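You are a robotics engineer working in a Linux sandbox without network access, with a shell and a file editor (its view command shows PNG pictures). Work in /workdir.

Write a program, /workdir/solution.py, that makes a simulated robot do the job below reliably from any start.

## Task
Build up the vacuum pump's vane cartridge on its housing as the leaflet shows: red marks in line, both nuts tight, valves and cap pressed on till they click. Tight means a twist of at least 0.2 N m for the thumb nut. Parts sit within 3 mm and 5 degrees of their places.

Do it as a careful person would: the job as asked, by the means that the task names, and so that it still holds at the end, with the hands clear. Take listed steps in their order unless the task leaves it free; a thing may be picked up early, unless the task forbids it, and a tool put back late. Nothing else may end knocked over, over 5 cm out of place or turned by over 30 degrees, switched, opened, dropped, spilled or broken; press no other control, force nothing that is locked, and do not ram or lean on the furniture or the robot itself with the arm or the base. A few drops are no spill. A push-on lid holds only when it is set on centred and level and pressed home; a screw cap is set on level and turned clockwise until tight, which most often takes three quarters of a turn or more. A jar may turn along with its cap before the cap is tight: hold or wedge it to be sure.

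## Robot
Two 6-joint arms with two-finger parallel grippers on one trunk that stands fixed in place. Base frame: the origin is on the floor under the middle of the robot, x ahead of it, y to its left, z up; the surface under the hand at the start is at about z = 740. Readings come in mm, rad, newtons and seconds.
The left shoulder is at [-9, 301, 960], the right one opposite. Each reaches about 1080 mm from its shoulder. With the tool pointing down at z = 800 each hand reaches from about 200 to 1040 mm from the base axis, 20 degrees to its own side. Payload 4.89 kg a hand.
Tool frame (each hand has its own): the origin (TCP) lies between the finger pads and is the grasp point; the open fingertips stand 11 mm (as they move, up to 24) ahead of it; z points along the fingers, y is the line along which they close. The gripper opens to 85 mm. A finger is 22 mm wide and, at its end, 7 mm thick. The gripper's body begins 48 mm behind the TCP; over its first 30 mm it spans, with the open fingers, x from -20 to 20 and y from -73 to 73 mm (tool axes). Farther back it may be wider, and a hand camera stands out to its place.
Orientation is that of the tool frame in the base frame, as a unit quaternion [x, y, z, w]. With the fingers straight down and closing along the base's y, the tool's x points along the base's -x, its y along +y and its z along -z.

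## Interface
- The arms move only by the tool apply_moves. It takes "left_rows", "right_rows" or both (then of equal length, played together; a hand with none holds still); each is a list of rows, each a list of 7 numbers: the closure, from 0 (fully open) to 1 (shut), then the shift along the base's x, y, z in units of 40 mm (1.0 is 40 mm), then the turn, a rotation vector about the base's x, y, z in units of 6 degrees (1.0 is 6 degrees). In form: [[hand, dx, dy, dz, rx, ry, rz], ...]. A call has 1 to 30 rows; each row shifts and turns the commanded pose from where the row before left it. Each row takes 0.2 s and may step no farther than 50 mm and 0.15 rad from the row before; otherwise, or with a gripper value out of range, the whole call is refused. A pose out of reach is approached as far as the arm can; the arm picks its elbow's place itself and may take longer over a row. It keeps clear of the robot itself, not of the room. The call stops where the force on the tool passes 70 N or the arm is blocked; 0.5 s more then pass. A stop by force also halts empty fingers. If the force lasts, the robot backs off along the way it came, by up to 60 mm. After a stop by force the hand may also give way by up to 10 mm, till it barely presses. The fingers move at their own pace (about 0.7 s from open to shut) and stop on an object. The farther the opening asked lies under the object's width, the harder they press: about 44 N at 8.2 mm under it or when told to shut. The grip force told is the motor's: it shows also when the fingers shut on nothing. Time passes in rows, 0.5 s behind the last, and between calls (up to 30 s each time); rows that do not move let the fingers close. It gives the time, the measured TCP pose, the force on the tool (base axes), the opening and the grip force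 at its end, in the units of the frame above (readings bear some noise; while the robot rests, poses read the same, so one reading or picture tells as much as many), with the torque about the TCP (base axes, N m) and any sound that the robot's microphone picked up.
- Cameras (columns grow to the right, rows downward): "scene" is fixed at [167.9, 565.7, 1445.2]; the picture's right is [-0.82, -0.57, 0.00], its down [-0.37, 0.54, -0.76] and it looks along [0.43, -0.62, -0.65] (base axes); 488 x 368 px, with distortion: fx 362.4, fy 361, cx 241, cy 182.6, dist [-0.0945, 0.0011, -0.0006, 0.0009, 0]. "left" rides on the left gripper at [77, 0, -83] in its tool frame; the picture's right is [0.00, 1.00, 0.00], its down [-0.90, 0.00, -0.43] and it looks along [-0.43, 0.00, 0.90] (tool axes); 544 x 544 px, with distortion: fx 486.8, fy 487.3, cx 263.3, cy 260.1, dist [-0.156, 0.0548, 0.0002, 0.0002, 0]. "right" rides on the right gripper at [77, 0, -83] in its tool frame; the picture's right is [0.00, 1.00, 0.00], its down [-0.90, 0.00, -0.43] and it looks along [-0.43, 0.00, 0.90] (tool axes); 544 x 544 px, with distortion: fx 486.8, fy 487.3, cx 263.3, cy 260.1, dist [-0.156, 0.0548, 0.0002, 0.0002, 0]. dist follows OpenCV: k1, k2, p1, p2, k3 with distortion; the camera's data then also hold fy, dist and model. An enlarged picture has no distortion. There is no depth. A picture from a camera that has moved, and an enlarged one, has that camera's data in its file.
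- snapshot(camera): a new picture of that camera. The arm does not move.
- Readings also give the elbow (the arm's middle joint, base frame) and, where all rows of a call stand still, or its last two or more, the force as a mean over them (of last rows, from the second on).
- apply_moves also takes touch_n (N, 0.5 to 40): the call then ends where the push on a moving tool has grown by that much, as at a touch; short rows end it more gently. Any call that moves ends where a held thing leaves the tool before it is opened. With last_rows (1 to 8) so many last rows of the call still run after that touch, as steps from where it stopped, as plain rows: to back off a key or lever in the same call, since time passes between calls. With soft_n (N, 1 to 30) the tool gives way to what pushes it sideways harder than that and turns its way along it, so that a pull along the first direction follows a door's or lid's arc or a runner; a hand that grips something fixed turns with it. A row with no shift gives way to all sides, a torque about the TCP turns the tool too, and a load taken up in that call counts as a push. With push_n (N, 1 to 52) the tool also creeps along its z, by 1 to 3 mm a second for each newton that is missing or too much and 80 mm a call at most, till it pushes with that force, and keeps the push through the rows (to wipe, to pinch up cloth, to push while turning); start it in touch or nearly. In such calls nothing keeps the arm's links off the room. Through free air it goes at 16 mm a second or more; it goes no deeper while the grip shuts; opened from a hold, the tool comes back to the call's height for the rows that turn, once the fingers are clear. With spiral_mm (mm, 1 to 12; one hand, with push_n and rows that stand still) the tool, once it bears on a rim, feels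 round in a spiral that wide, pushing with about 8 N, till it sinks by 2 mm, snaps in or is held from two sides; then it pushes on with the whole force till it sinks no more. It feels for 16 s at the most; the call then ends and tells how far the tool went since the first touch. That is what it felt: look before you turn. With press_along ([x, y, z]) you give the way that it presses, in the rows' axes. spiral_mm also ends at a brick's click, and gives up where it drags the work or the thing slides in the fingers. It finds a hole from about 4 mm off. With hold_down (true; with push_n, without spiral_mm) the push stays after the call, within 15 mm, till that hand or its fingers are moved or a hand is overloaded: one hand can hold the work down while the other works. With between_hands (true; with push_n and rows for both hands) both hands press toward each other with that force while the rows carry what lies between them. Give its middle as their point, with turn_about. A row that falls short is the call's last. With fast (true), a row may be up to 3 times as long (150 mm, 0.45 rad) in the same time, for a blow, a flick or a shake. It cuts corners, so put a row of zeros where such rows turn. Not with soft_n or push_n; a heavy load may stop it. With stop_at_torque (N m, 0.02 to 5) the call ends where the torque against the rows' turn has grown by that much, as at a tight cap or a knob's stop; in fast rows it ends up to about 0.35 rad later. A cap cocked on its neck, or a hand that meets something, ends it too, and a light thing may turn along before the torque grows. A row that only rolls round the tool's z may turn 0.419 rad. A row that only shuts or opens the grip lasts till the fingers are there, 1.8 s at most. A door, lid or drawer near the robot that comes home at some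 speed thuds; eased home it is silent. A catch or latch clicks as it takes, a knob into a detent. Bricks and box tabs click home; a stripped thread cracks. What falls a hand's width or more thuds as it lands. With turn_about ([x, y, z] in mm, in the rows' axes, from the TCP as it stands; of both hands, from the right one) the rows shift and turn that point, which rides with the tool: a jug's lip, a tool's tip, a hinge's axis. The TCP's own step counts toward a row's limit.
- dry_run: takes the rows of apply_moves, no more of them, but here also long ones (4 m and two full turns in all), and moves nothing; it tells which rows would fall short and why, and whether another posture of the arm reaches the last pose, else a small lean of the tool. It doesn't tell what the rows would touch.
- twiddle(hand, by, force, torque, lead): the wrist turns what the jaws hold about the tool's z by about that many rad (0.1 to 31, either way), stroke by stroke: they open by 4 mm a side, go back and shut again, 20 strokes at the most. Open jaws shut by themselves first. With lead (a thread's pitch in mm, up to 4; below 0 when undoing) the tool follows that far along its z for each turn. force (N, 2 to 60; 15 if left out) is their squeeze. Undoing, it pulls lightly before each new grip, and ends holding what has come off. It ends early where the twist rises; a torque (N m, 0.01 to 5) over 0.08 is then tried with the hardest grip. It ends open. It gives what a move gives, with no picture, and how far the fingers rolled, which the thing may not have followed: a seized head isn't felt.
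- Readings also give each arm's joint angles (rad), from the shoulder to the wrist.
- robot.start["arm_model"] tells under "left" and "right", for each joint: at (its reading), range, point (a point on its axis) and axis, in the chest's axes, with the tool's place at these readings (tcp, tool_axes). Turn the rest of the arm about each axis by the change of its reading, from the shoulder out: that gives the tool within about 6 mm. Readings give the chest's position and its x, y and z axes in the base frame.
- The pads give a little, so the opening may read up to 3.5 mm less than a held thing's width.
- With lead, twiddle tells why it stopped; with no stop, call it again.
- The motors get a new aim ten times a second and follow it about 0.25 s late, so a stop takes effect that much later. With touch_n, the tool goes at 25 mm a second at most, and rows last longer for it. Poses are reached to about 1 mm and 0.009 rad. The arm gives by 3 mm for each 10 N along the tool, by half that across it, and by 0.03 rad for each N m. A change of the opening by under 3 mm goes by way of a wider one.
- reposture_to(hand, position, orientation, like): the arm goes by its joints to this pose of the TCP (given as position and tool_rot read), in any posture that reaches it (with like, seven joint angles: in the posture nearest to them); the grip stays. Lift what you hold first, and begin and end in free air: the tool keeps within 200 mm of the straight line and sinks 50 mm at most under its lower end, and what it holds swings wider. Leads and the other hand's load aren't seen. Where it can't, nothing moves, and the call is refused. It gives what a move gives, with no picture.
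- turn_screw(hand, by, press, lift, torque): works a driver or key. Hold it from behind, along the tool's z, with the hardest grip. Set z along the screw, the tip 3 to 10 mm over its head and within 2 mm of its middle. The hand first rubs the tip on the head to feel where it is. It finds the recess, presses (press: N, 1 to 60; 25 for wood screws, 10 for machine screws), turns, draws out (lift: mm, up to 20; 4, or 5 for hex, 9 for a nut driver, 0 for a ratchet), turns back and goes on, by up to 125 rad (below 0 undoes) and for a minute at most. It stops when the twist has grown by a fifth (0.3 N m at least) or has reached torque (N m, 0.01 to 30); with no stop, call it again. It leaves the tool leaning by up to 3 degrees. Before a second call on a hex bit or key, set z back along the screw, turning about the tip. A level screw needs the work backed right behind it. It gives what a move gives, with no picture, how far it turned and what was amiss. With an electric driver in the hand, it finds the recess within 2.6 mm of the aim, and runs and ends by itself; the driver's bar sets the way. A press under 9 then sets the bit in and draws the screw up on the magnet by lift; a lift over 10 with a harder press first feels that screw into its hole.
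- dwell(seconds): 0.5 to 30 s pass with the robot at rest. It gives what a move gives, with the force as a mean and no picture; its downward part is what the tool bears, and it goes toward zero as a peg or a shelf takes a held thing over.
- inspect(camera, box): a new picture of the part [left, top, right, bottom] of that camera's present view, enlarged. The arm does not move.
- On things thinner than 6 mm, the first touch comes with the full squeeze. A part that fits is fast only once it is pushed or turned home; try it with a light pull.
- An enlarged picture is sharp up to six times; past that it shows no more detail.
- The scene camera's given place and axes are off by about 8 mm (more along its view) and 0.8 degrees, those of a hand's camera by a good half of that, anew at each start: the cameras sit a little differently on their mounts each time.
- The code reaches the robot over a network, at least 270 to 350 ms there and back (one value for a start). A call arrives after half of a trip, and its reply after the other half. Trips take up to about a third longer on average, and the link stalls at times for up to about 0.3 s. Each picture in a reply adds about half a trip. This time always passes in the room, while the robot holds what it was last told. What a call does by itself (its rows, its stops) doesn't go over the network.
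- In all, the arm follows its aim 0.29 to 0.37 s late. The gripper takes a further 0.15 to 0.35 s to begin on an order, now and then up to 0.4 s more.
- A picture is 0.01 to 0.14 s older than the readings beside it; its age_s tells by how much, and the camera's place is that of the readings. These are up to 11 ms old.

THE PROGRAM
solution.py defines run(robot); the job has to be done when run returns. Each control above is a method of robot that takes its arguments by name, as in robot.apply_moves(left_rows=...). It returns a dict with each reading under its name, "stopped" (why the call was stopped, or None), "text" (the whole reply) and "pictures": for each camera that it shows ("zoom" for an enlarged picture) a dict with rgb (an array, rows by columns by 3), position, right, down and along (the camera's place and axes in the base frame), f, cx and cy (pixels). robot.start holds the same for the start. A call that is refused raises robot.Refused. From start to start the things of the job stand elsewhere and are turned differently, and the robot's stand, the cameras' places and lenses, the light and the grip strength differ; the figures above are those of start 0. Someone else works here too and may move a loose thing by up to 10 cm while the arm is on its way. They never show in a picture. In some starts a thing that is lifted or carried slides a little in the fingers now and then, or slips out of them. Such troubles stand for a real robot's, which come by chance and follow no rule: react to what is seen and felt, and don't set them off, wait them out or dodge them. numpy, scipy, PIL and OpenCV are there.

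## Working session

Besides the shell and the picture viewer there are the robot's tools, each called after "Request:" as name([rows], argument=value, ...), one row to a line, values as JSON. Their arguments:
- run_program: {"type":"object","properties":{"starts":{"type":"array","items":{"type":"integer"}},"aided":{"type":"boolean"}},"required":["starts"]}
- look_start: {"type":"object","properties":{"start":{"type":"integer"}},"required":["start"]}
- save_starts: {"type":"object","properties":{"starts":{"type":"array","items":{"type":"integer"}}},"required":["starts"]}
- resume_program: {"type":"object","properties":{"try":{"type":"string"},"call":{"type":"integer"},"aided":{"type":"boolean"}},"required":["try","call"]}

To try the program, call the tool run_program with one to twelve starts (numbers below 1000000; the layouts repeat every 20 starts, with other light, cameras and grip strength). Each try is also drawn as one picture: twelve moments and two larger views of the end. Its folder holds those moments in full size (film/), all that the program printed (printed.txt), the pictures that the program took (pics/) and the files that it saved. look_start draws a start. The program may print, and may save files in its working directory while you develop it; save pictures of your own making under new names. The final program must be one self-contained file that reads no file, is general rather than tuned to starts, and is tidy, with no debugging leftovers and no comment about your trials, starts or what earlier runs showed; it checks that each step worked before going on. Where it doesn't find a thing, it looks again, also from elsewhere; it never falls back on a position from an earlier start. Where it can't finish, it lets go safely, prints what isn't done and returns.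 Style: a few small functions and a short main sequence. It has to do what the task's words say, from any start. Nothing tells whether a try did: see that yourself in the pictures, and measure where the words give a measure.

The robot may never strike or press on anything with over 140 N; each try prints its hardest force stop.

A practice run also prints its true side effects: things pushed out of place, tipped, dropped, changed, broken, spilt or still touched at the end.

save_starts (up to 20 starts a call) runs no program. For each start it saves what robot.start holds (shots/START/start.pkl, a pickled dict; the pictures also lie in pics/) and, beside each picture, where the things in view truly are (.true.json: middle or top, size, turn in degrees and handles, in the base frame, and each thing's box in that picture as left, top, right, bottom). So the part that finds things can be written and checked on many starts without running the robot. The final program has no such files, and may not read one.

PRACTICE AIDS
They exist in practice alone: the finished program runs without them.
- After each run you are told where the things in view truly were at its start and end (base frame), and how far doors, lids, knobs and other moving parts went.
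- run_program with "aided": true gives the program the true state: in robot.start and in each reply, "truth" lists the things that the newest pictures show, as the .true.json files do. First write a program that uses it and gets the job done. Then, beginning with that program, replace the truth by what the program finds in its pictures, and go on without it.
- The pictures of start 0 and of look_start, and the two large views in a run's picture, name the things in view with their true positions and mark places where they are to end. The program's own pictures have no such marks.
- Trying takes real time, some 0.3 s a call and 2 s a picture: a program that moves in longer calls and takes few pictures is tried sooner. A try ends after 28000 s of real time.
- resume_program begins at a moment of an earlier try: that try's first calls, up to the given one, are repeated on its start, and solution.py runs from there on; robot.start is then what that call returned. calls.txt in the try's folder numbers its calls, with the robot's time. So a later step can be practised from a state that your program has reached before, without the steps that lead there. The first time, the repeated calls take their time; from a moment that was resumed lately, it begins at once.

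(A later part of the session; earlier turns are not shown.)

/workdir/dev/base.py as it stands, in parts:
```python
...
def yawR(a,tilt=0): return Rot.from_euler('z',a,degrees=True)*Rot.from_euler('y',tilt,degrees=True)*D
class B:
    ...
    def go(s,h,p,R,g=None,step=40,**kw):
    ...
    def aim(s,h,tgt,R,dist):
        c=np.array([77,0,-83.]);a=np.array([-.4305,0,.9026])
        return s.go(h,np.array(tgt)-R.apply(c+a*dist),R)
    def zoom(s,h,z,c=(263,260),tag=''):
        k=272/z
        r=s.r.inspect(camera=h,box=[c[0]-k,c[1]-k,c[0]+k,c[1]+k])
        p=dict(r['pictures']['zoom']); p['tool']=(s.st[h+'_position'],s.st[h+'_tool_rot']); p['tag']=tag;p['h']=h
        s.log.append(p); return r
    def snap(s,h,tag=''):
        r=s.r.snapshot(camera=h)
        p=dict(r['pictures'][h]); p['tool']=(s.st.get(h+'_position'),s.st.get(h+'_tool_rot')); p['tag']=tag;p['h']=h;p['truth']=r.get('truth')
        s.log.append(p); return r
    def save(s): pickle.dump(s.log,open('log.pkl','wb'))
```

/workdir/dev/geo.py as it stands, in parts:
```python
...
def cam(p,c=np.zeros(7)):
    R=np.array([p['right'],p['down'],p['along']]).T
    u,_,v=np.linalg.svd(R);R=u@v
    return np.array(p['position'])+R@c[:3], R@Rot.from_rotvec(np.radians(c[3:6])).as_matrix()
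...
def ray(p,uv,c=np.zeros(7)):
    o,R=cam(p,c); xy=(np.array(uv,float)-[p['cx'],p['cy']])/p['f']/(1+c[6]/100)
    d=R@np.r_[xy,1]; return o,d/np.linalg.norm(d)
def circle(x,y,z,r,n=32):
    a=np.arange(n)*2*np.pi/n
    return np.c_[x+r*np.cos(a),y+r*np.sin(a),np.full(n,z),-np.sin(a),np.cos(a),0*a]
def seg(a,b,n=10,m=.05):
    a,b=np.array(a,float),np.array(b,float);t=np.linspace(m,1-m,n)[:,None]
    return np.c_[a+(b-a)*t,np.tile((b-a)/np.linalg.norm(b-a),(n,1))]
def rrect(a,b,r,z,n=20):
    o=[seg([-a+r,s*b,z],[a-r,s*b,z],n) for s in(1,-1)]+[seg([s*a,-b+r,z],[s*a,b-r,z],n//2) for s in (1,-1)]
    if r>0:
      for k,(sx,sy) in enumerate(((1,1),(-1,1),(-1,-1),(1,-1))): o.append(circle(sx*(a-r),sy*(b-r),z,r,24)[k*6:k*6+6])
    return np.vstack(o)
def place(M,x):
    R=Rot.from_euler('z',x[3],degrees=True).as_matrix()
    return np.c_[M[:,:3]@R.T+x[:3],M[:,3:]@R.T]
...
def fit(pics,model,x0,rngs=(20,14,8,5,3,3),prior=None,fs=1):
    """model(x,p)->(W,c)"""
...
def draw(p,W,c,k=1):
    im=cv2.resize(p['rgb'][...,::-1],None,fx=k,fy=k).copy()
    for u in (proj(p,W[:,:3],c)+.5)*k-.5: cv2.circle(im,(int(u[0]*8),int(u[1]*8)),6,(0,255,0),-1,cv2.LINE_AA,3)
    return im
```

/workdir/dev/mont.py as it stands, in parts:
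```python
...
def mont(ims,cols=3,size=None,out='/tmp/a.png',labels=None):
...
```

View /tmp/a.png

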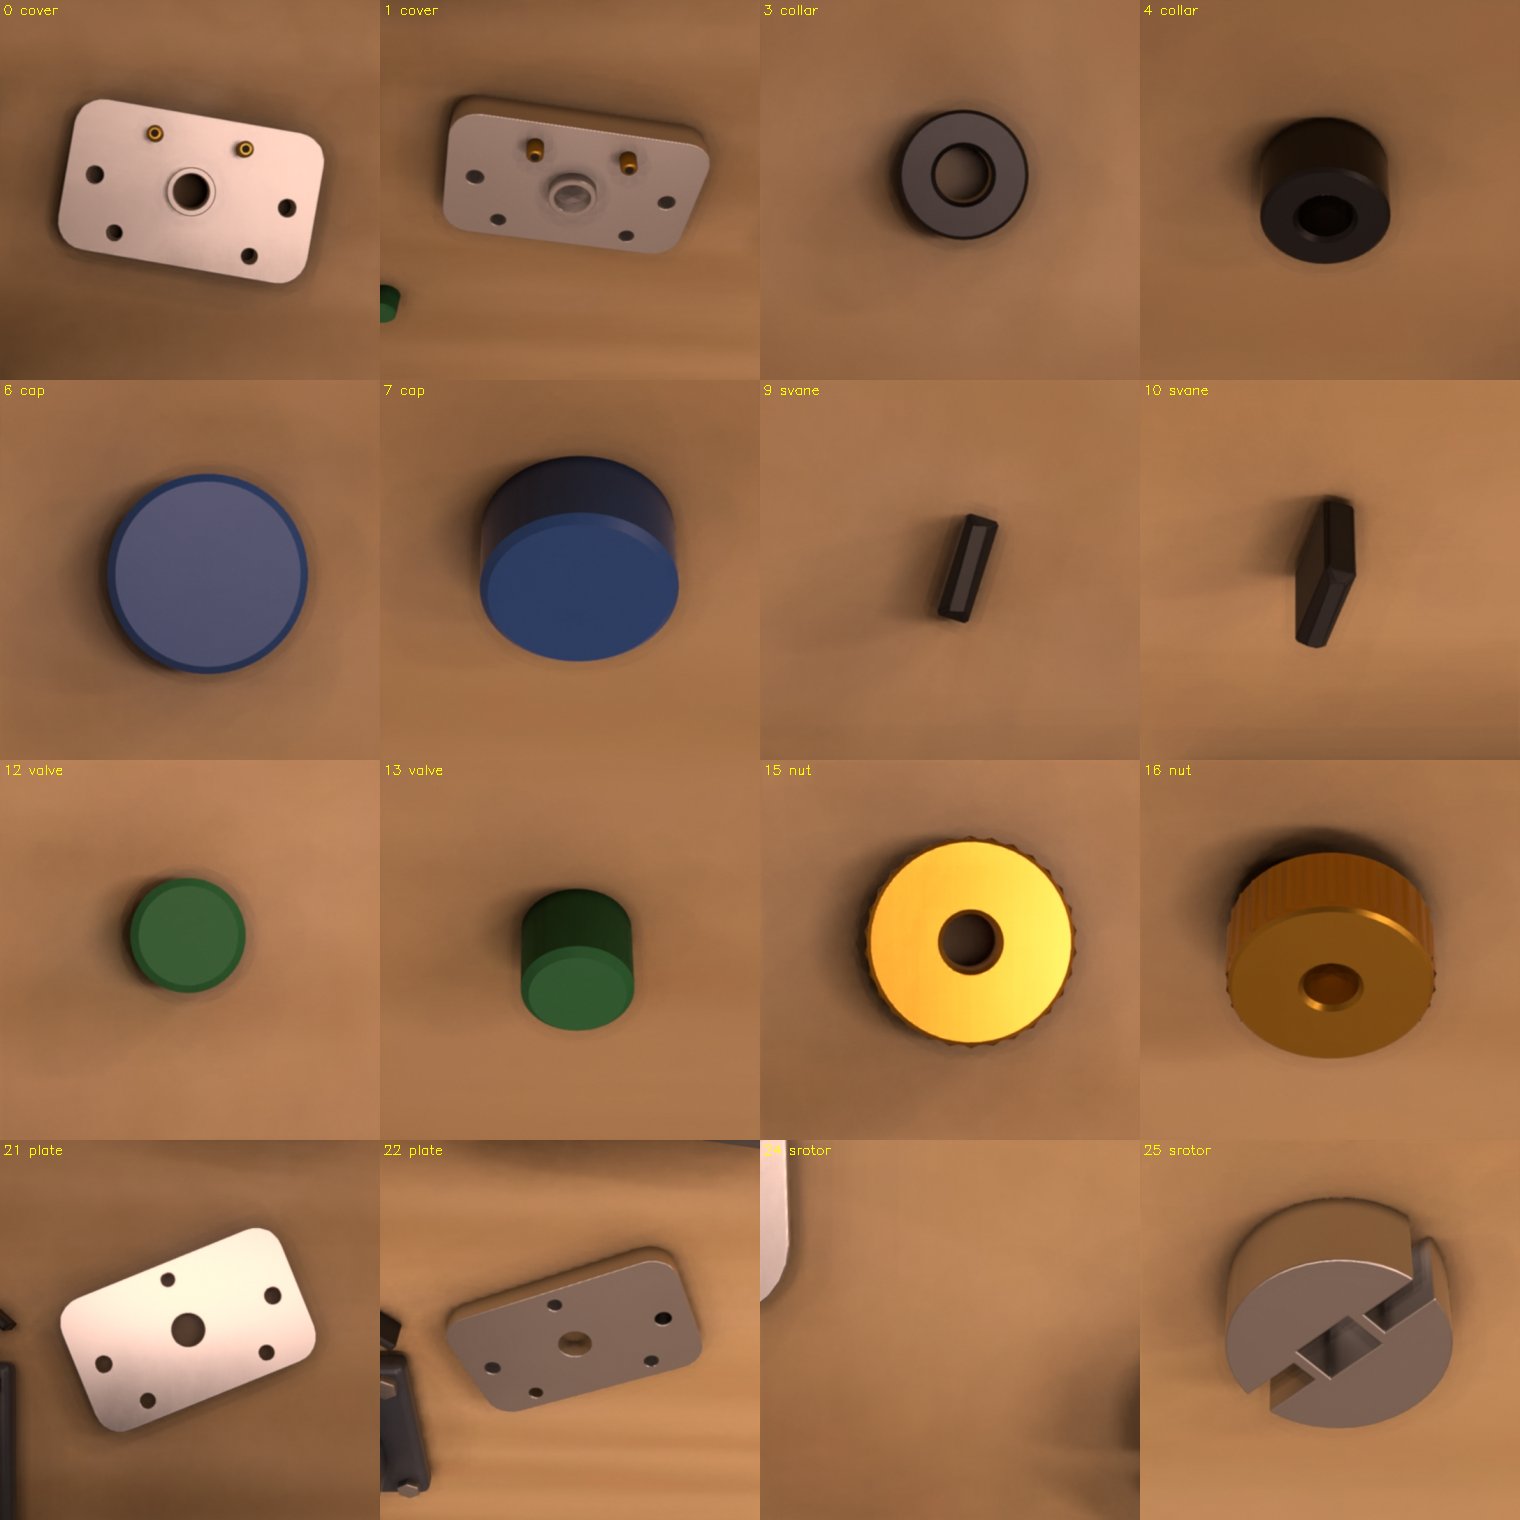

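View /tmp/b.png

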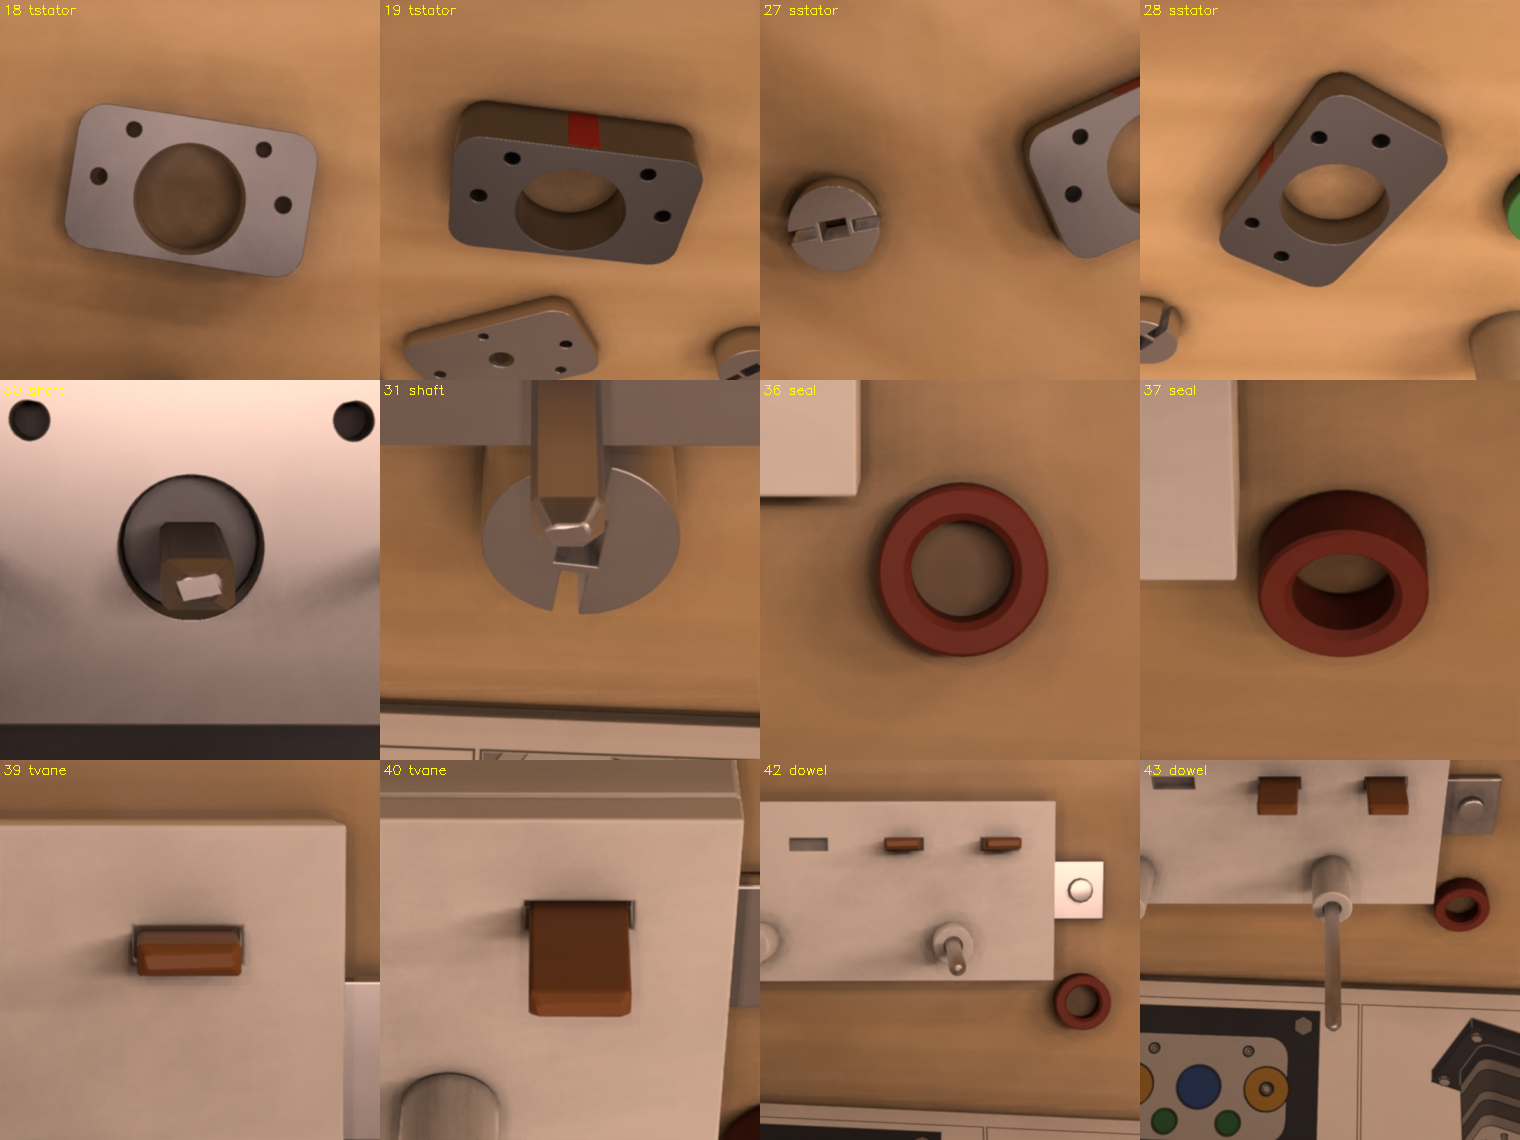

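```bash
cd /workdir; cat >> dev/geo.py <<'EOF'
_a=np.radians(25.5); RM=np.array([[0,1,0],[-np.cos(_a),0,-np.sin(_a)],[-np.sin(_a),0,np.cos(_a)]]).T
def offs(p):
    o,R=cam(p); return o-p['tool'][0]-R@RM.T@[77,0,-83]
def load(f,mode='mean'):
    L=pickle.load(open(f,'rb')); m=np.median([offs(p) for p in L],0)
    for p in L: p['off']=offs(p); p['position']=p['position']-(m if mode=='mean' else p['off'])
    return L
EOF
cat > /tmp/t.py <<'EOF'
import sys; sys.path.insert(0,'/workdir/dev')
from geo import *; from mont import mont
L=load('/workdir/runs/006_start0/log.pkl')
O=np.array([p['off'] for p in L]);print(O.mean(0),O.std(0)); print(O[::6].T)
def M(g): return np.vstack([rrect(g[0],g[1],g[2],0),circle(0,0,0,g[3]),circle(g[4],g[5],0,g[6],16),circle(-g[4],g[5],0,g[6],16)])
g0=[47.6,28.7,11,11.5,26,-20.4,3.1]
for mode in('tool','mean'):
    H=load('/workdir/runs/004_start0/log.pkl',mode)
    x=np.r_[716,-60,779.22,-89.9,-4.32,-3.65,-1.09,0.05,-0.11,-0.16,0,g0]
    x=fit(H,lambda x,p:(place(M(x[11:]),x[:4]),x[4:11]),x,rngs=(5,3),prior=lambda y:y[10:11]*100); print(mode,x)
c=x[4:11]
def F(tag,mod,x0,g0,rngs=(14,8,4,3),idx=None,fixz=False):
    P=[p for p in L if p['tag']==tag]
    if idx: P=[P[i] for i in idx]
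    x=fit(P,lambda x,p:(place(mod(g0),x),c),x0,rngs=rngs,prior=lambda y:(y-x0)*[0,0,.01,.01])
    y0=np.r_[x,g0]
    x=fit(P,lambda x,p:(place(mod(x[4:]),x[:4]),c),y0,rngs=(5,3,3),prior=lambda y:(y-y0)*.05)
    print(tag,x); out.append(draw(P[1],place(mod(x[4:]),x[:4]),c))
out=[]
def plate(g): return [rrect(g[0],g[1],g[2],0)]+[circle(s*g[3],g[4],0,g[5],16) for s in(1,-1)]+[circle(s*g[6],0,0,g[7],16) for s in(1,-1)]
gp=[47.7,28.7,11,26,-20.4,3.1,36,3.5]
F('tstator',lambda g:np.vstack(plate(g)+[circle(0,g[8],0,g[9])]),[534,112,764,-99],gp+[3,21])
F('sstator',lambda g:np.vstack(plate(g)+[circle(0,g[8],0,g[9])]),[565,302,756,-32],gp+[3,21],idx=[1,2])
F('plate',lambda g:np.vstack(plate(g)+[circle(0,0,0,g[8]),circle(g[9],g[10],0,g[11],16)]),[658,76,750,112],gp+[6.5,0,21,3])
F('cover',lambda g:np.vstack(plate(g)+[circle(0,0,g[8],g[9]),circle(0,0,g[8],g[10])]+[circle(s*g[11],g[12],g[13],g[14],16) for s in(1,-1)]),[544,-347,752,80],gp+[5,9,7,17,19,7,3])
def rotor(g): return np.vstack([circle(0,0,0,g[0])[np.r_[2:15,18:31]],rrect(g[1],g[2],0,0,8)]+[seg([s*g[3],t*g[4],0],[s*17,t*g[4],0],6) for s in(1,-1) for t in(1,-1)]+[seg([s*g[3],-g[4],0],[s*g[3],g[4],0],3,.3) for s in (1,-1)])
F('trotor',rotor,[780,-56,764,-8],[17.5,5.6,3.6,6.5,2.5])
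F('srotor',rotor,[660,209,756,-47],[17.5,5.6,3.6,6.5,2.5],idx=[1,2])
F('seal',lambda g:np.vstack([circle(0,0,0,g[0]),circle(0,0,g[1],g[2])]),[790,-172,747.5,0],[11,0,6.8])
F('collar',lambda g:np.vstack([circle(0,0,0,g[0]),circle(0,0,g[1],g[2])]),[575,-249,750,0],[8,0,3.8])
F('cap',lambda g:circle(0,0,0,g[0]),[626,-208,751,0],[12])
F('valve',lambda g:circle(0,0,0,g[0]),[512,-146,751,0],[7])
F('nut',lambda g:np.vstack([circle(0,0,0,g[0]),circle(0,0,g[1],g[2])]),[501,-75,755,0],[12,0,3.8])
F('svane',lambda g:rrect(g[0],g[1],0,0,10),[629,-102,754.5,-17],[6.3,2])
mont(out,4,380)
S=[(i,p) for i,p in enumerate(L) if i in (32,45,46,48,49,50)]
mont([p['rgb'][...,::-1] for i,p in S],3,544,labels=[f"{i} {p['tag']}" for i,p in S],out='/tmp/b.png')
EOF
time python3 /tmp/t.py | grep -v "^med"
```

```text
[ 0.16  1.01 -0.38] [0.15 0.19 0.14]
[[-0.25  0.16  0.09  0.08  0.23  0.18  0.34  0.35  0.09]
 [ 1.    0.63  0.97  1.02  1.29  1.05  0.96  0.84  0.97]
 [-0.41 -0.48 -0.34 -0.21 -0.61 -0.26 -0.24 -0.35 -0.1 ]]
tool [715.97 -60.04 779.77 -90.13  -5.07  -4.86  -4.07  -0.22   0.04   0.13   0.    48.21  29.06  11.06  11.7   26.13 -20.59   3.1 ]
mean [716.01 -59.95 779.59 -89.89  -4.33  -3.68  -1.15   0.04  -0.11  -0.16   0.    47.62  28.71  10.96  11.55  25.82 -20.32   3.06]
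tstator [533.39 111.81 763.93 -98.57  47.44  28.54  11.09  25.75 -20.28   2.97  36.66   3.28   3.36  22.01]
sstator [565.29 301.59 755.53 -32.1   47.64  28.73  11.2   25.82 -20.39   2.94  36.75   3.22   3.25  21.95]
plate [658.29  76.22 749.44 112.03  47.64  28.66  11.04  25.83 -20.38   3.02  36.74   3.29   6.74   0.02  21.77   2.72]
cover [ 543.67 -347.06  752.08   80.34   47.48   28.66   11.     25.77  -20.32    3.02   36.64    3.32    4.95    8.57    6.75   16.77   18.8     6.23    3.03]
trotor [779.37 -56.45 763.94  -8.26  17.64   5.61   3.97   7.15   2.48]
srotor [659.41 209.46 755.6  -46.6   17.67   5.51   3.99   7.35   2.51]
seal [ 790.34 -171.78  747.91    0.24   10.91   -0.51    6.53]
collar [ 574.36 -248.94  749.78    1.36    7.84    0.71    3.9 ]
cap [ 626.11 -208.    750.5     0.53   12.09]
valve [ 511.95 -146.52  751.21   -0.87    6.92]
nut [501.11 -74.82 754.68  -0.27  11.98   0.12   3.9 ]
svane [ 629.03 -102.03  754.13  -17.21    6.21    1.94]
real	0m26.350s
user	0m30.831s
sys	0m0.633s
```

View /tmp/a.png

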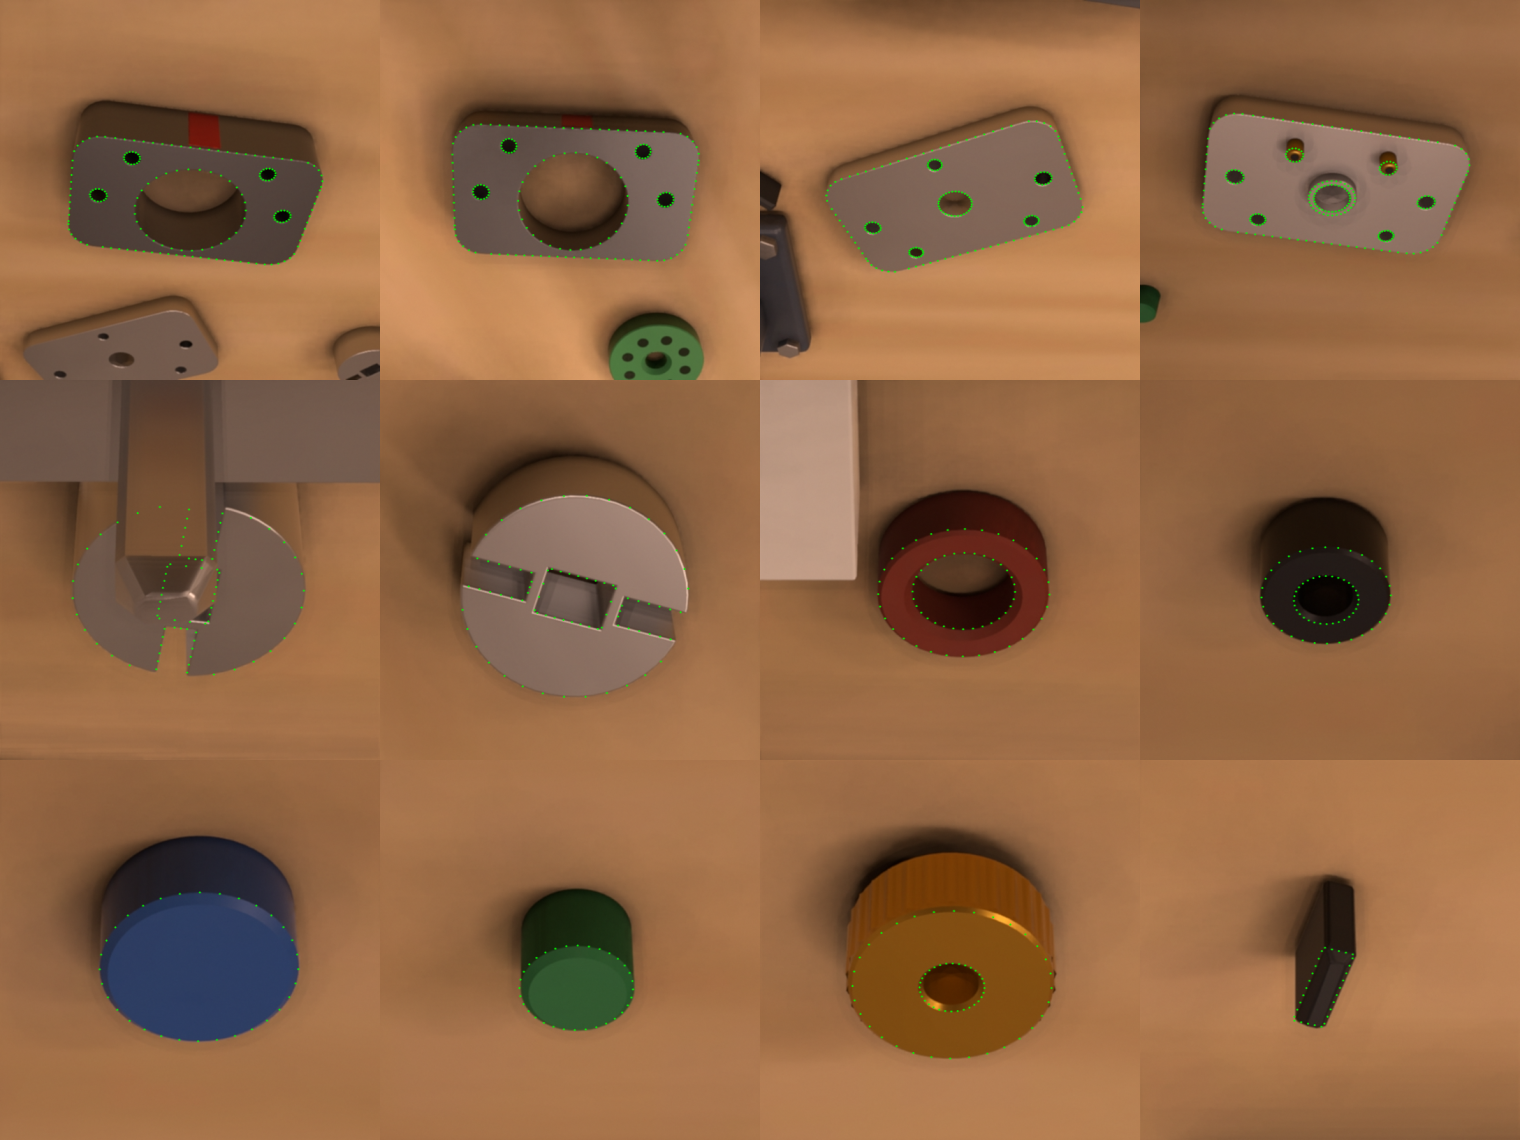

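View /tmp/b.png

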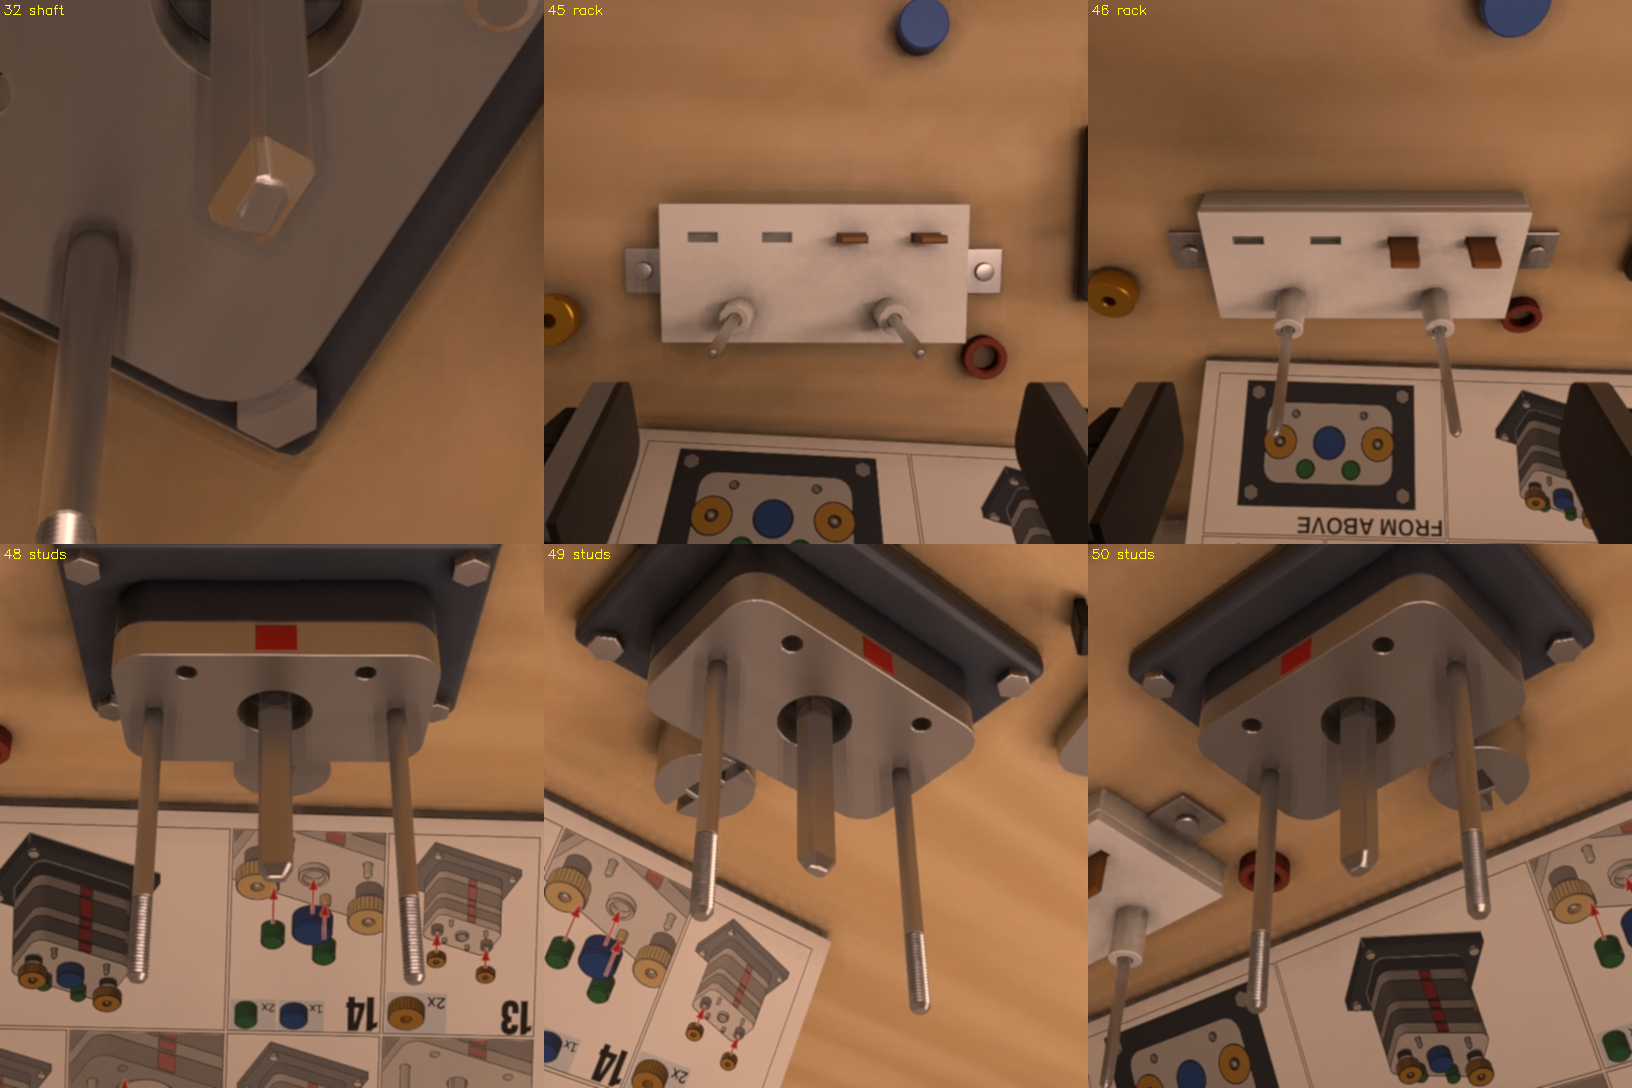

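```bash
cd /workdir; cat > /tmp/t.py <<'EOF'
import sys; sys.path.insert(0,'/workdir/dev')
from geo import *; from mont import mont
L=load('/workdir/runs/006_start0/log.pkl')
def M(g): return np.vstack([rrect(g[0],g[1],g[2],0),circle(0,0,0,g[3]),circle(g[4],g[5],0,g[6],16),circle(-g[4],g[5],0,g[6],16)])
g0=[48,29,11,11.65,26,-20.5,3.1]
H=load('/workdir/runs/004_start0/log.pkl')+L[48:51]
x=np.r_[716,-60,779.22,-89.9,-4.32,-3.65,-1.09,0.05,-0.11,-0.16,0]
x=fit(H,lambda x,p:(place(M(g0),x[:4]),x[4:11]),x,rngs=(5,3,3)); print(x); c=x[4:]
def tri(n,*o):
    A=0;b=0
    for i,u,v in o:
        p,d=ray(L[i],(u,v),c); P=np.eye(3)-np.outer(d,d); A=A+P;b=b+P@p
    print(n,np.linalg.solve(A,b))
tri('stud',(48,139,434),(49,159,372),(50,169,463));tri('stud',(48,414,435),(49,376,466),(50,392,370));tri('shaft',(48,277,331),(49,276,327),(50,272,325))
tri('bolt',(48,82,26),(49,60,103),(50,70,141));tri('bolt',(48,471,25),(49,470,141),(50,475,104))
for n,a,b in (('rack',(115,204),(110,211)),('rack',(426,205),(443,212)),('rack',(423,342),(421,319)),('rack',(118,342),(133,318)),('dowel',(168,354),(189,434)),('dowel',(377,353),(369,434)),('sleeve',(191,318),(201,327)),('sleeve',(348,317),(351,326)),('slot',(158,237),(160,240)),('slot',(233,237),(238,241)),('tab',(81,249),(80,231)),('tab',(458,249),(472,232)),('leaf',(96,430),(119,360))): tri(n,(45,*a),(46,*b))
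def plane(p,uv,z,c=np.zeros(7)):
    if 'dist' in p:
        K=np.array([[p['f'],0,p['cx']],[0,p['fy'],p['cy']],[0,0,1]]); uv=cv2.undistortPoints(np.array([[uv]],float),K,p['dist'],P=K)[0,0]
        uv[1]=(uv[1]-p['cy'])*p['f']/p['fy']+p['cy']
    o,d=ray(p,uv,c); return o+d*(z-o[2])/d[2]
k=544/440
for uv in((922,105),(1298,107),(1298,365),(922,365)): print('base',plane(H[2],((uv[0]-880)*k,uv[1]*k),750,c))
S=lambda i,h:pickle.load(open(f'/workdir/shots/{i}/start.pkl','rb'))['pictures'][h]
print('wall0',plane(S(0,'right'),(72,2),740),plane(S(0,'right'),(146,492),740))
print('wall2',plane(S(2,'right'),(12,2),740),plane(S(2,'right'),(108,510),740))
print('wall4',plane(S(4,'right'),(56,2),740),plane(S(4,'right'),(138,505),740))
print('wall6',plane(S(6,'right'),(38,2),740),plane(S(6,'right'),(118,470),740))
import json
p=json.load(open('/workdir/runs/003_start0/pics/000_scene.json')); p['dist']=np.array(p['dist'])
for uv in ((143,181),(104,162)): print('leaf foot',plane(p,uv,740))
o,d=ray(p,(89,86)); print([ (o+d*(z-o[2])/d[2]) for z in (950,1000,1050)])
mont([S(i,'right')['rgb'][...,::-1] for i in (7,11,14,18,19,12,15,16)],4,340)
EOF
time python3 /tmp/t.py | grep -v "^med"
```

```text
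[716.01 -59.98 779.71 -90.12  -4.38  -4.28  -4.35  -0.09  -0.1    0.06   0.44]
stud [715.63 -96.48 866.04]
stud [716.1  -22.99 865.98]
shaft [715.27 -59.38 836.1 ]
bolt [ 702.77 -122.58  756.62]
bolt [700.38   2.14 758.86]
rack [ 711.89 -334.91  755.51]
rack [ 712.34 -184.86  755.89]
rack [ 779.28 -183.85  757.85]
rack [ 779.71 -334.85  756.75]
dowel [ 764.81 -296.1   835.3 ]
dowel [ 764.33 -223.63  835.53]
sleeve [ 763.35 -295.79  778.39]
sleeve [ 762.86 -224.45  778.2 ]
slot [ 727.82 -314.24  756.3 ]
slot [ 727.76 -277.76  757.17]
tab [ 734.84 -357.29  740.01]
tab [ 734.6  -162.83  741.36]
leaf [ 830.38 -352.51  743.07]
base [ 671.41 -124.16  750.  ]
base [671.78   4.41 750.  ]
base [760.12   4.89 750.  ]
base [ 760.56 -124.12  750.  ]
wall0 [ 427.97 -588.7   740.  ] [1047.22 -588.22  740.  ]
wall2 [ 453.85 -582.12  740.  ] [1032.76 -587.88  740.  ]
wall4 [ 524.59 -596.67  740.  ] [1144.47 -597.76  740.  ]
wall6 [ 462.56 -596.22  740.  ] [1041.62 -598.52  740.  ]
leaf foot [882.87  51.06 740.  ]
leaf foot [1060.     56.82  740.  ]
[array([1132.88,  -18.99,  950.  ]), array([1035.45,   40.04, 1000.  ]), array([ 938.01,   99.08, 1050.  ])]
real	0m7.392s
user	0m7.524s
sys	0m0.673s
```

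View /tmp/a.png

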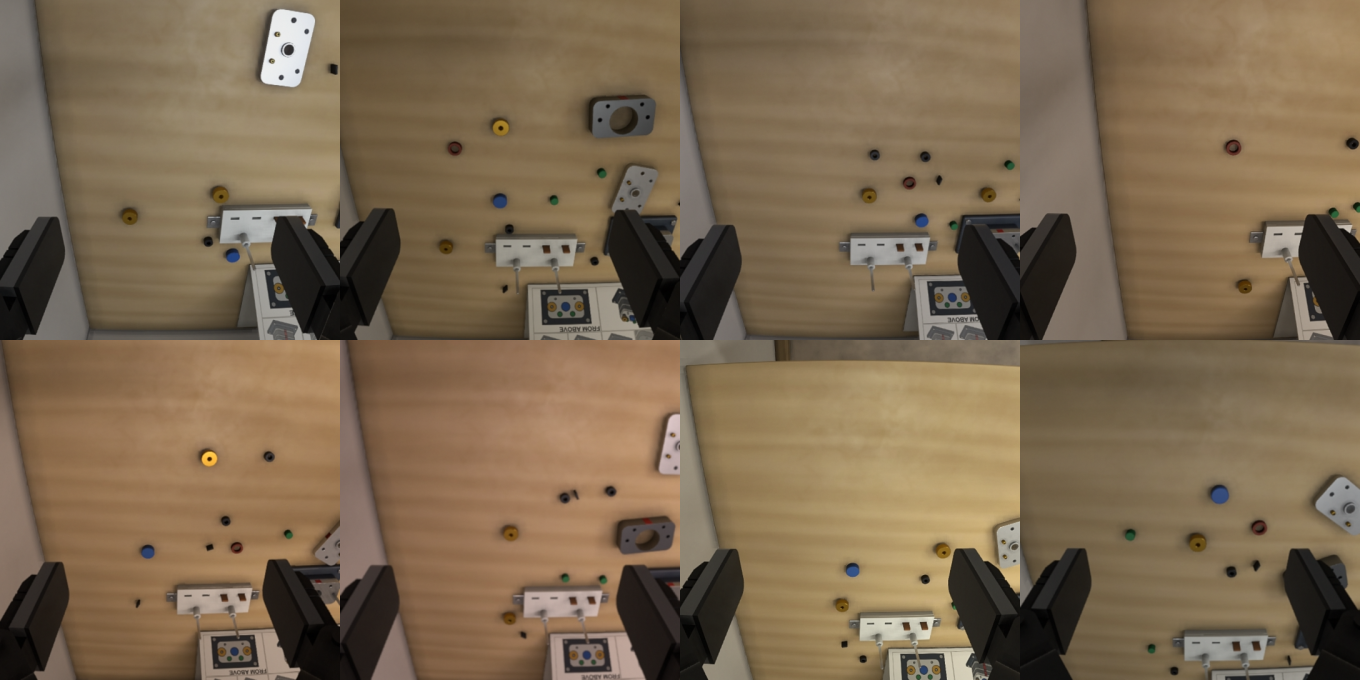

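```bash
cd /workdir; cat dev/base.py > solution.py; cat >> solution.py <<'EOF'
def run(robot):
    b=B(robot); T=[]
    def view(h,x,y,yaw,tilt):
        r=b.go(h,[x,y,1080],yawR(yaw,tilt)); r=b.snap(h,'survey'); T.extend(r['truth'])
    b.go('left',[470,250,1080],yawR(0,10))
    b.snap('left','survey')
    view('right',470,-360,-10,10)
    view('right',720,-340,-15,0)
    view('right',760,-90,0,10)
    view('right',470,-90,0,10)
    d=[t['centre'] for t in T if t['name']=='dowel pin']
    H=[d[0][0]-48,max(x[1] for x in d)+164,780]
    print(H)
    def calib(h):
        b.go(h,[H[0]-100,H[1],1000],D)
        for yaw,tilt,dist in ((-80,0,230),(0,22,230),(0,-20,240),(80,0,230)):
            b.aim(h,H,yawR(yaw,tilt),dist); b.zoom(h,1.9,tag='calib')
    calib('right')
    b.go('right',[450,-380,1080],D)
    view('left',720,230,10,0)
    calib('left')
    b.save()
EOF
```

```text
(no output)
```

Request:
run_program(starts=[1,2,3,4], aided=true)

```text
start 1: the program ran to its end; ended at 51 s after 31 calls; force stops 0; side effects: none; picture: runs/007_start1/film.png
truly, at the start (base frame, mm): shaft seal middle [511.0, 52.0, 744.0], turned -141.0 degrees; tall rotor middle [698.0, 191.0, 752.0], turned -34.0 degrees; tall stator middle [625.0, 95.0, 752.0], turned 154.0 degrees; tall vane middle [728.0, -206.0, 764.0], turned -90.0 degrees; tall vane middle [728.0, -242.0, 764.0], turned -90.0 degrees; short rotor middle [716.0, 271.0, 748.0], turned -143.0 degrees; short stator middle [600.0, 207.0, 748.0], turned 88.0 degrees; short vane middle [649.0, -221.0, 748.0], turned 38.0 degrees; short vane middle [711.0, -121.0, 760.0], turned 88.0 degrees; middle plate middle [746.0, 74.0, 745.0], turned 77.0 degrees; end cover middle [597.0, -81.0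, 749.0], turned -57.0 degrees; dowel pin middle [764.0, -224.0, 794.0], turned -90.0 degrees; spacer collar middle [495.0, 147.0, 745.0], turned 174.0 degrees; dowel pin middle [764.0, -296.0, 794.0], turned -90.0 degrees; spacer collar middle [802.0, -131.0, 745.0], turned -57.0 degrees; thumb nut middle [585.0, -356.0, 747.0], turned -56.0 degrees
truly, at the end (base frame, mm): shaft seal middle [511.0, 52.0, 744.0], turned -141.0 degrees; tall rotor middle [698.0, 191.0, 752.0], turned -34.0 degrees; tall stator middle [625.0, 95.0, 752.0], turned 154.0 degrees; tall vane middle [728.0, -206.0, 764.0], turned -90.0 degrees; tall vane middle [728.0, -242.0, 764.0], turned -90.0 degrees; short rotor middle [716.0, 271.0, 748.0], turned -143.0 degrees; short stator middle [600.0, 207.0, 748.0], turned 88.0 degrees; short vane middle [649.0, -221.0, 748.0], turned 38.0 degrees; short vane middle [711.0, -121.0, 760.0], turned 88.0 degrees; middle plate middle [746.0, 74.0, 745.0], turned 77.0 degrees; end cover middle [597.0, -81.0, 749.0], turned -57.0 degrees; dowel pin middle [764.0, -224.0, 794.0], turned -90.0 degrees; spacer collar middle [495.0, 147.0, 745.0], turned 174.0 degrees; dowel pin middle [764.0, -296.0, 794.0], turned -90.0 degrees; spacer collar middle [802.0, -131.0, 745.0], turned -57.0 degrees; thumb nut middle [585.0, -356.0, 747.0], turned -56.0 degrees
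[716.0, -60.0, 780]

start 2: the program ran to its end; ended at 54 s after 31 calls; force stops 0; side effects: none; picture: runs/007_start2/film.png
truly, at the start (base frame, mm): shaft seal middle [635.0, -330.0, 744.0], turned -177.0 degrees; tall rotor middle [634.0, -138.0, 752.0], turned 124.0 degrees; tall stator middle [454.0, 95.0, 752.0], turned -83.0 degrees; tall vane middle [728.0, -206.0, 764.0], turned -90.0 degrees; tall vane middle [728.0, -242.0, 764.0], turned -90.0 degrees; short rotor middle [855.0, 257.0, 748.0], turned -50.0 degrees; short stator middle [740.0, 84.0, 748.0], turned -91.0 degrees; short vane middle [653.0, 64.0, 748.0], turned 81.0 degrees; short vane middle [605.0, -23.0, 748.0], turned -131.0 degrees; middle plate middle [629.0, 232.0, 745.0], turned 0.0 degrees; end cover middle [469.0, -216.0, 749.0], turned -52.0 degrees; dowel pin middle [764.0, -224.0, 794.0], turned -90.0 degrees; spacer collar middle [639.0, 77.0, 745.0], turned -7.0 degrees; dowel pin middle [764.0, -296.0, 794.0], turned -90.0 degrees; spacer collar middle [575.0, -174.0, 745.0], turned 142.0 degrees; thumb nut middle [426.0, -22.0, 747.0], turned 149.0 degrees
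truly, at the end (base frame, mm): shaft seal middle [635.0, -330.0, 744.0], turned -177.0 degrees; tall rotor middle [634.0, -138.0, 752.0], turned 124.0 degrees; tall stator middle [454.0, 95.0, 752.0], turned -83.0 degrees; tall vane middle [728.0, -206.0, 764.0], turned -90.0 degrees; tall vane middle [728.0, -242.0, 764.0], turned -90.0 degrees; short rotor middle [855.0, 257.0, 748.0], turned -50.0 degrees; short stator middle [740.0, 84.0, 748.0], turned -91.0 degrees; short vane middle [653.0, 64.0, 748.0], turned 81.0 degrees; short vane middle [605.0, -23.0, 748.0], turned -131.0 degrees; middle plate middle [629.0, 232.0, 745.0], turned 0.0 degrees; end cover middle [469.0, -216.0, 749.0], turned -52.0 degrees; dowel pin middle [764.0, -224.0, 794.0], turned -90.0 degrees; spacer collar middle [639.0, 77.0, 745.0], turned -7.0 degrees; dowel pin middle [764.0, -296.0, 794.0], turned -90.0 degrees; spacer collar middle [575.0, -174.0, 745.0], turned 142.0 degrees; thumb nut middle [426.0, -22.0, 747.0], turned 149.0 degrees
[716.0, -60.0, 780]

start 3: the program ran to its end; ended at 51 s after 31 calls; force stops 0; side effects: none; picture: runs/007_start3/film.png
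truly, at the start (base frame, mm): shaft seal middle [802.0, -173.0, 744.0], turned 113.0 degrees; tall rotor middle [553.0, 241.0, 752.0], turned 148.0 degrees; tall stator middle [606.0, 116.0, 752.0], turned -117.0 degrees; tall vane middle [728.0, -206.0, 764.0], turned -90.0 degrees; tall vane middle [728.0, -242.0, 764.0], turned -90.0 degrees; short rotor middle [418.0, 7.0, 748.0], turned 120.0 degrees; short stator middle [684.0, 261.0, 748.0], turned -80.0 degrees; short vane middle [609.0, 33.0, 748.0], turned 173.0 degrees; short vane middle [618.0, -385.0, 748.0], turned -127.0 degrees; middle plate middle [732.0, 139.0, 745.0], turned -83.0 degrees; end cover middle [539.0, -259.0, 749.0], turned 90.0 degrees; dowel pin middle [764.0, -224.0, 794.0], turned -90.0 degrees; spacer collar middle [567.0, -29.0, 745.0], turned -11.0 degrees; dowel pin middle [764.0, -296.0, 794.0], turned -90.0 degrees; spacer collar middle [516.0, -127.0, 745.0], turned -140.0 degrees; thumb nut middle [800.0, -17.0, 747.0], turned -38.0 degrees
truly, at the end (base frame, mm): shaft seal middle [802.0, -173.0, 744.0], turned 113.0 degrees; tall rotor middle [553.0, 241.0, 752.0], turned 148.0 degrees; tall stator middle [606.0, 116.0, 752.0], turned -117.0 degrees; tall vane middle [728.0, -206.0, 764.0], turned -90.0 degrees; tall vane middle [728.0, -242.0, 764.0], turned -90.0 degrees; short rotor middle [418.0, 7.0, 748.0], turned 120.0 degrees; short stator middle [684.0, 261.0, 748.0], turned -80.0 degrees; short vane middle [618.0, -385.0, 748.0], turned -127.0 degrees; middle plate middle [732.0, 139.0, 745.0], turned -83.0 degrees; end cover middle [539.0, -259.0, 749.0], turned 90.0 degrees; dowel pin middle [764.0, -224.0, 794.0], turned -90.0 degrees; spacer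 collar middle [567.0, -29.0, 745.0], turned -11.0 degrees; dowel pin middle [764.0, -296.0, 794.0], turned -90.0 degrees; spacer collar middle [516.0, -127.0, 745.0], turned -140.0 degrees; thumb nut middle [800.0, -17.0, 747.0], turned -38.0 degrees; exhaust valve middle [777.0, -77.0, 746.0], turned -58.0 degrees
[716.0, -60.0, 780]

start 4: the program ran to its end; ended at 53 s after 31 calls; force stops 0; side effects: none; picture: runs/007_start4/film.png
truly, at the start (base frame, mm): shaft seal middle [606.0, -105.0, 744.0], turned -81.0 degrees; tall rotor middle [726.0, 72.0, 752.0], turned -26.0 degrees; tall stator middle [972.0, 263.0, 752.0], turned 142.0 degrees; tall vane middle [828.0, -206.0, 764.0], turned -90.0 degrees; tall vane middle [828.0, -242.0, 764.0], turned -90.0 degrees; short rotor middle [772.0, 167.0, 748.0], turned -142.0 degrees; short stator middle [578.0, 74.0, 748.0], turned -176.0 degrees; short vane middle [765.0, -126.0, 748.0], turned 140.0 degrees; short vane middle [667.0, -4.0, 748.0], turned -62.0 degrees; middle plate middle [769.0, -201.0, 745.0], turned 87.0 degrees; end cover middle [533.0, -333.0, 749.0], turned -126.0 degrees; dowel pin middle [864.0, -224.0, 794.0], turned -90.0 degrees; spacer collar middle [756.0, -355.0, 745.0], turned 11.0 degrees; dowel pin middle [864.0, -296.0, 794.0], turned -90.0 degrees; spacer collar middle [781.0, -458.0, 745.0], turned -30.0 degrees; thumb nut middle [898.0, -180.0, 747.0], turned 150.0 degrees
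truly, at the end (base frame, mm): shaft seal middle [606.0, -105.0, 744.0], turned -81.0 degrees; tall rotor middle [726.0, 72.0, 752.0], turned -26.0 degrees; tall stator middle [972.0, 263.0, 752.0], turned 142.0 degrees; tall vane middle [828.0, -206.0, 764.0], turned -90.0 degrees; tall vane middle [828.0, -242.0, 764.0], turned -90.0 degrees; short rotor middle [772.0, 167.0, 748.0], turned -142.0 degrees; short stator middle [578.0, 74.0, 748.0], turned -176.0 degrees; short vane middle [667.0, -4.0, 748.0], turned -62.0 degrees; middle plate middle [769.0, -201.0, 745.0], turned 87.0 degrees; end cover middle [533.0, -333.0, 749.0], turned -126.0 degrees; dowel pin middle [864.0, -224.0, 794.0], turned -90.0 degrees; spacer collar middle [756.0, -355.0, 745.0], turned 11.0 degrees; dowel pin middle [864.0, -296.0, 794.0], turned -90.0 degrees; spacer collar middle [781.0, -458.0, 745.0], turned -30.0 degrees; thumb nut middle [898.0, -180.0, 747.0], turned 150.0 degrees; exhaust valve middle [675.0, -211.0, 746.0], turned 84.0 degrees
[816.0, -60.0, 780]
```

```bash
cd /workdir; ls -ld --time-style=full-iso runs/*/log.pkl
```

```text
-rw-r--r-- 1 agent agent  7994448 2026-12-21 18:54:12.002387732 +0000 runs/004_start0/log.pkl
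-rw-r--r-- 1 agent agent 45301175 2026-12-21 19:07:03.822408520 +0000 runs/006_start0/log.pkl
-rw-r--r-- 1 agent agent 12449666 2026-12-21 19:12:47.582417779 +0000 runs/007_start1/log.pkl
-rw-r--r-- 1 agent agent 12449666 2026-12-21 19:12:43.510417670 +0000 runs/007_start2/log.pkl
-rw-r--r-- 1 agent agent 12449669 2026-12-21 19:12:43.254417663 +0000 runs/007_start3/log.pkl
-rw-r--r-- 1 agent agent 12449683 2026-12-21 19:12:43.170417661 +0000 runs/007_start4/log.pkl
```

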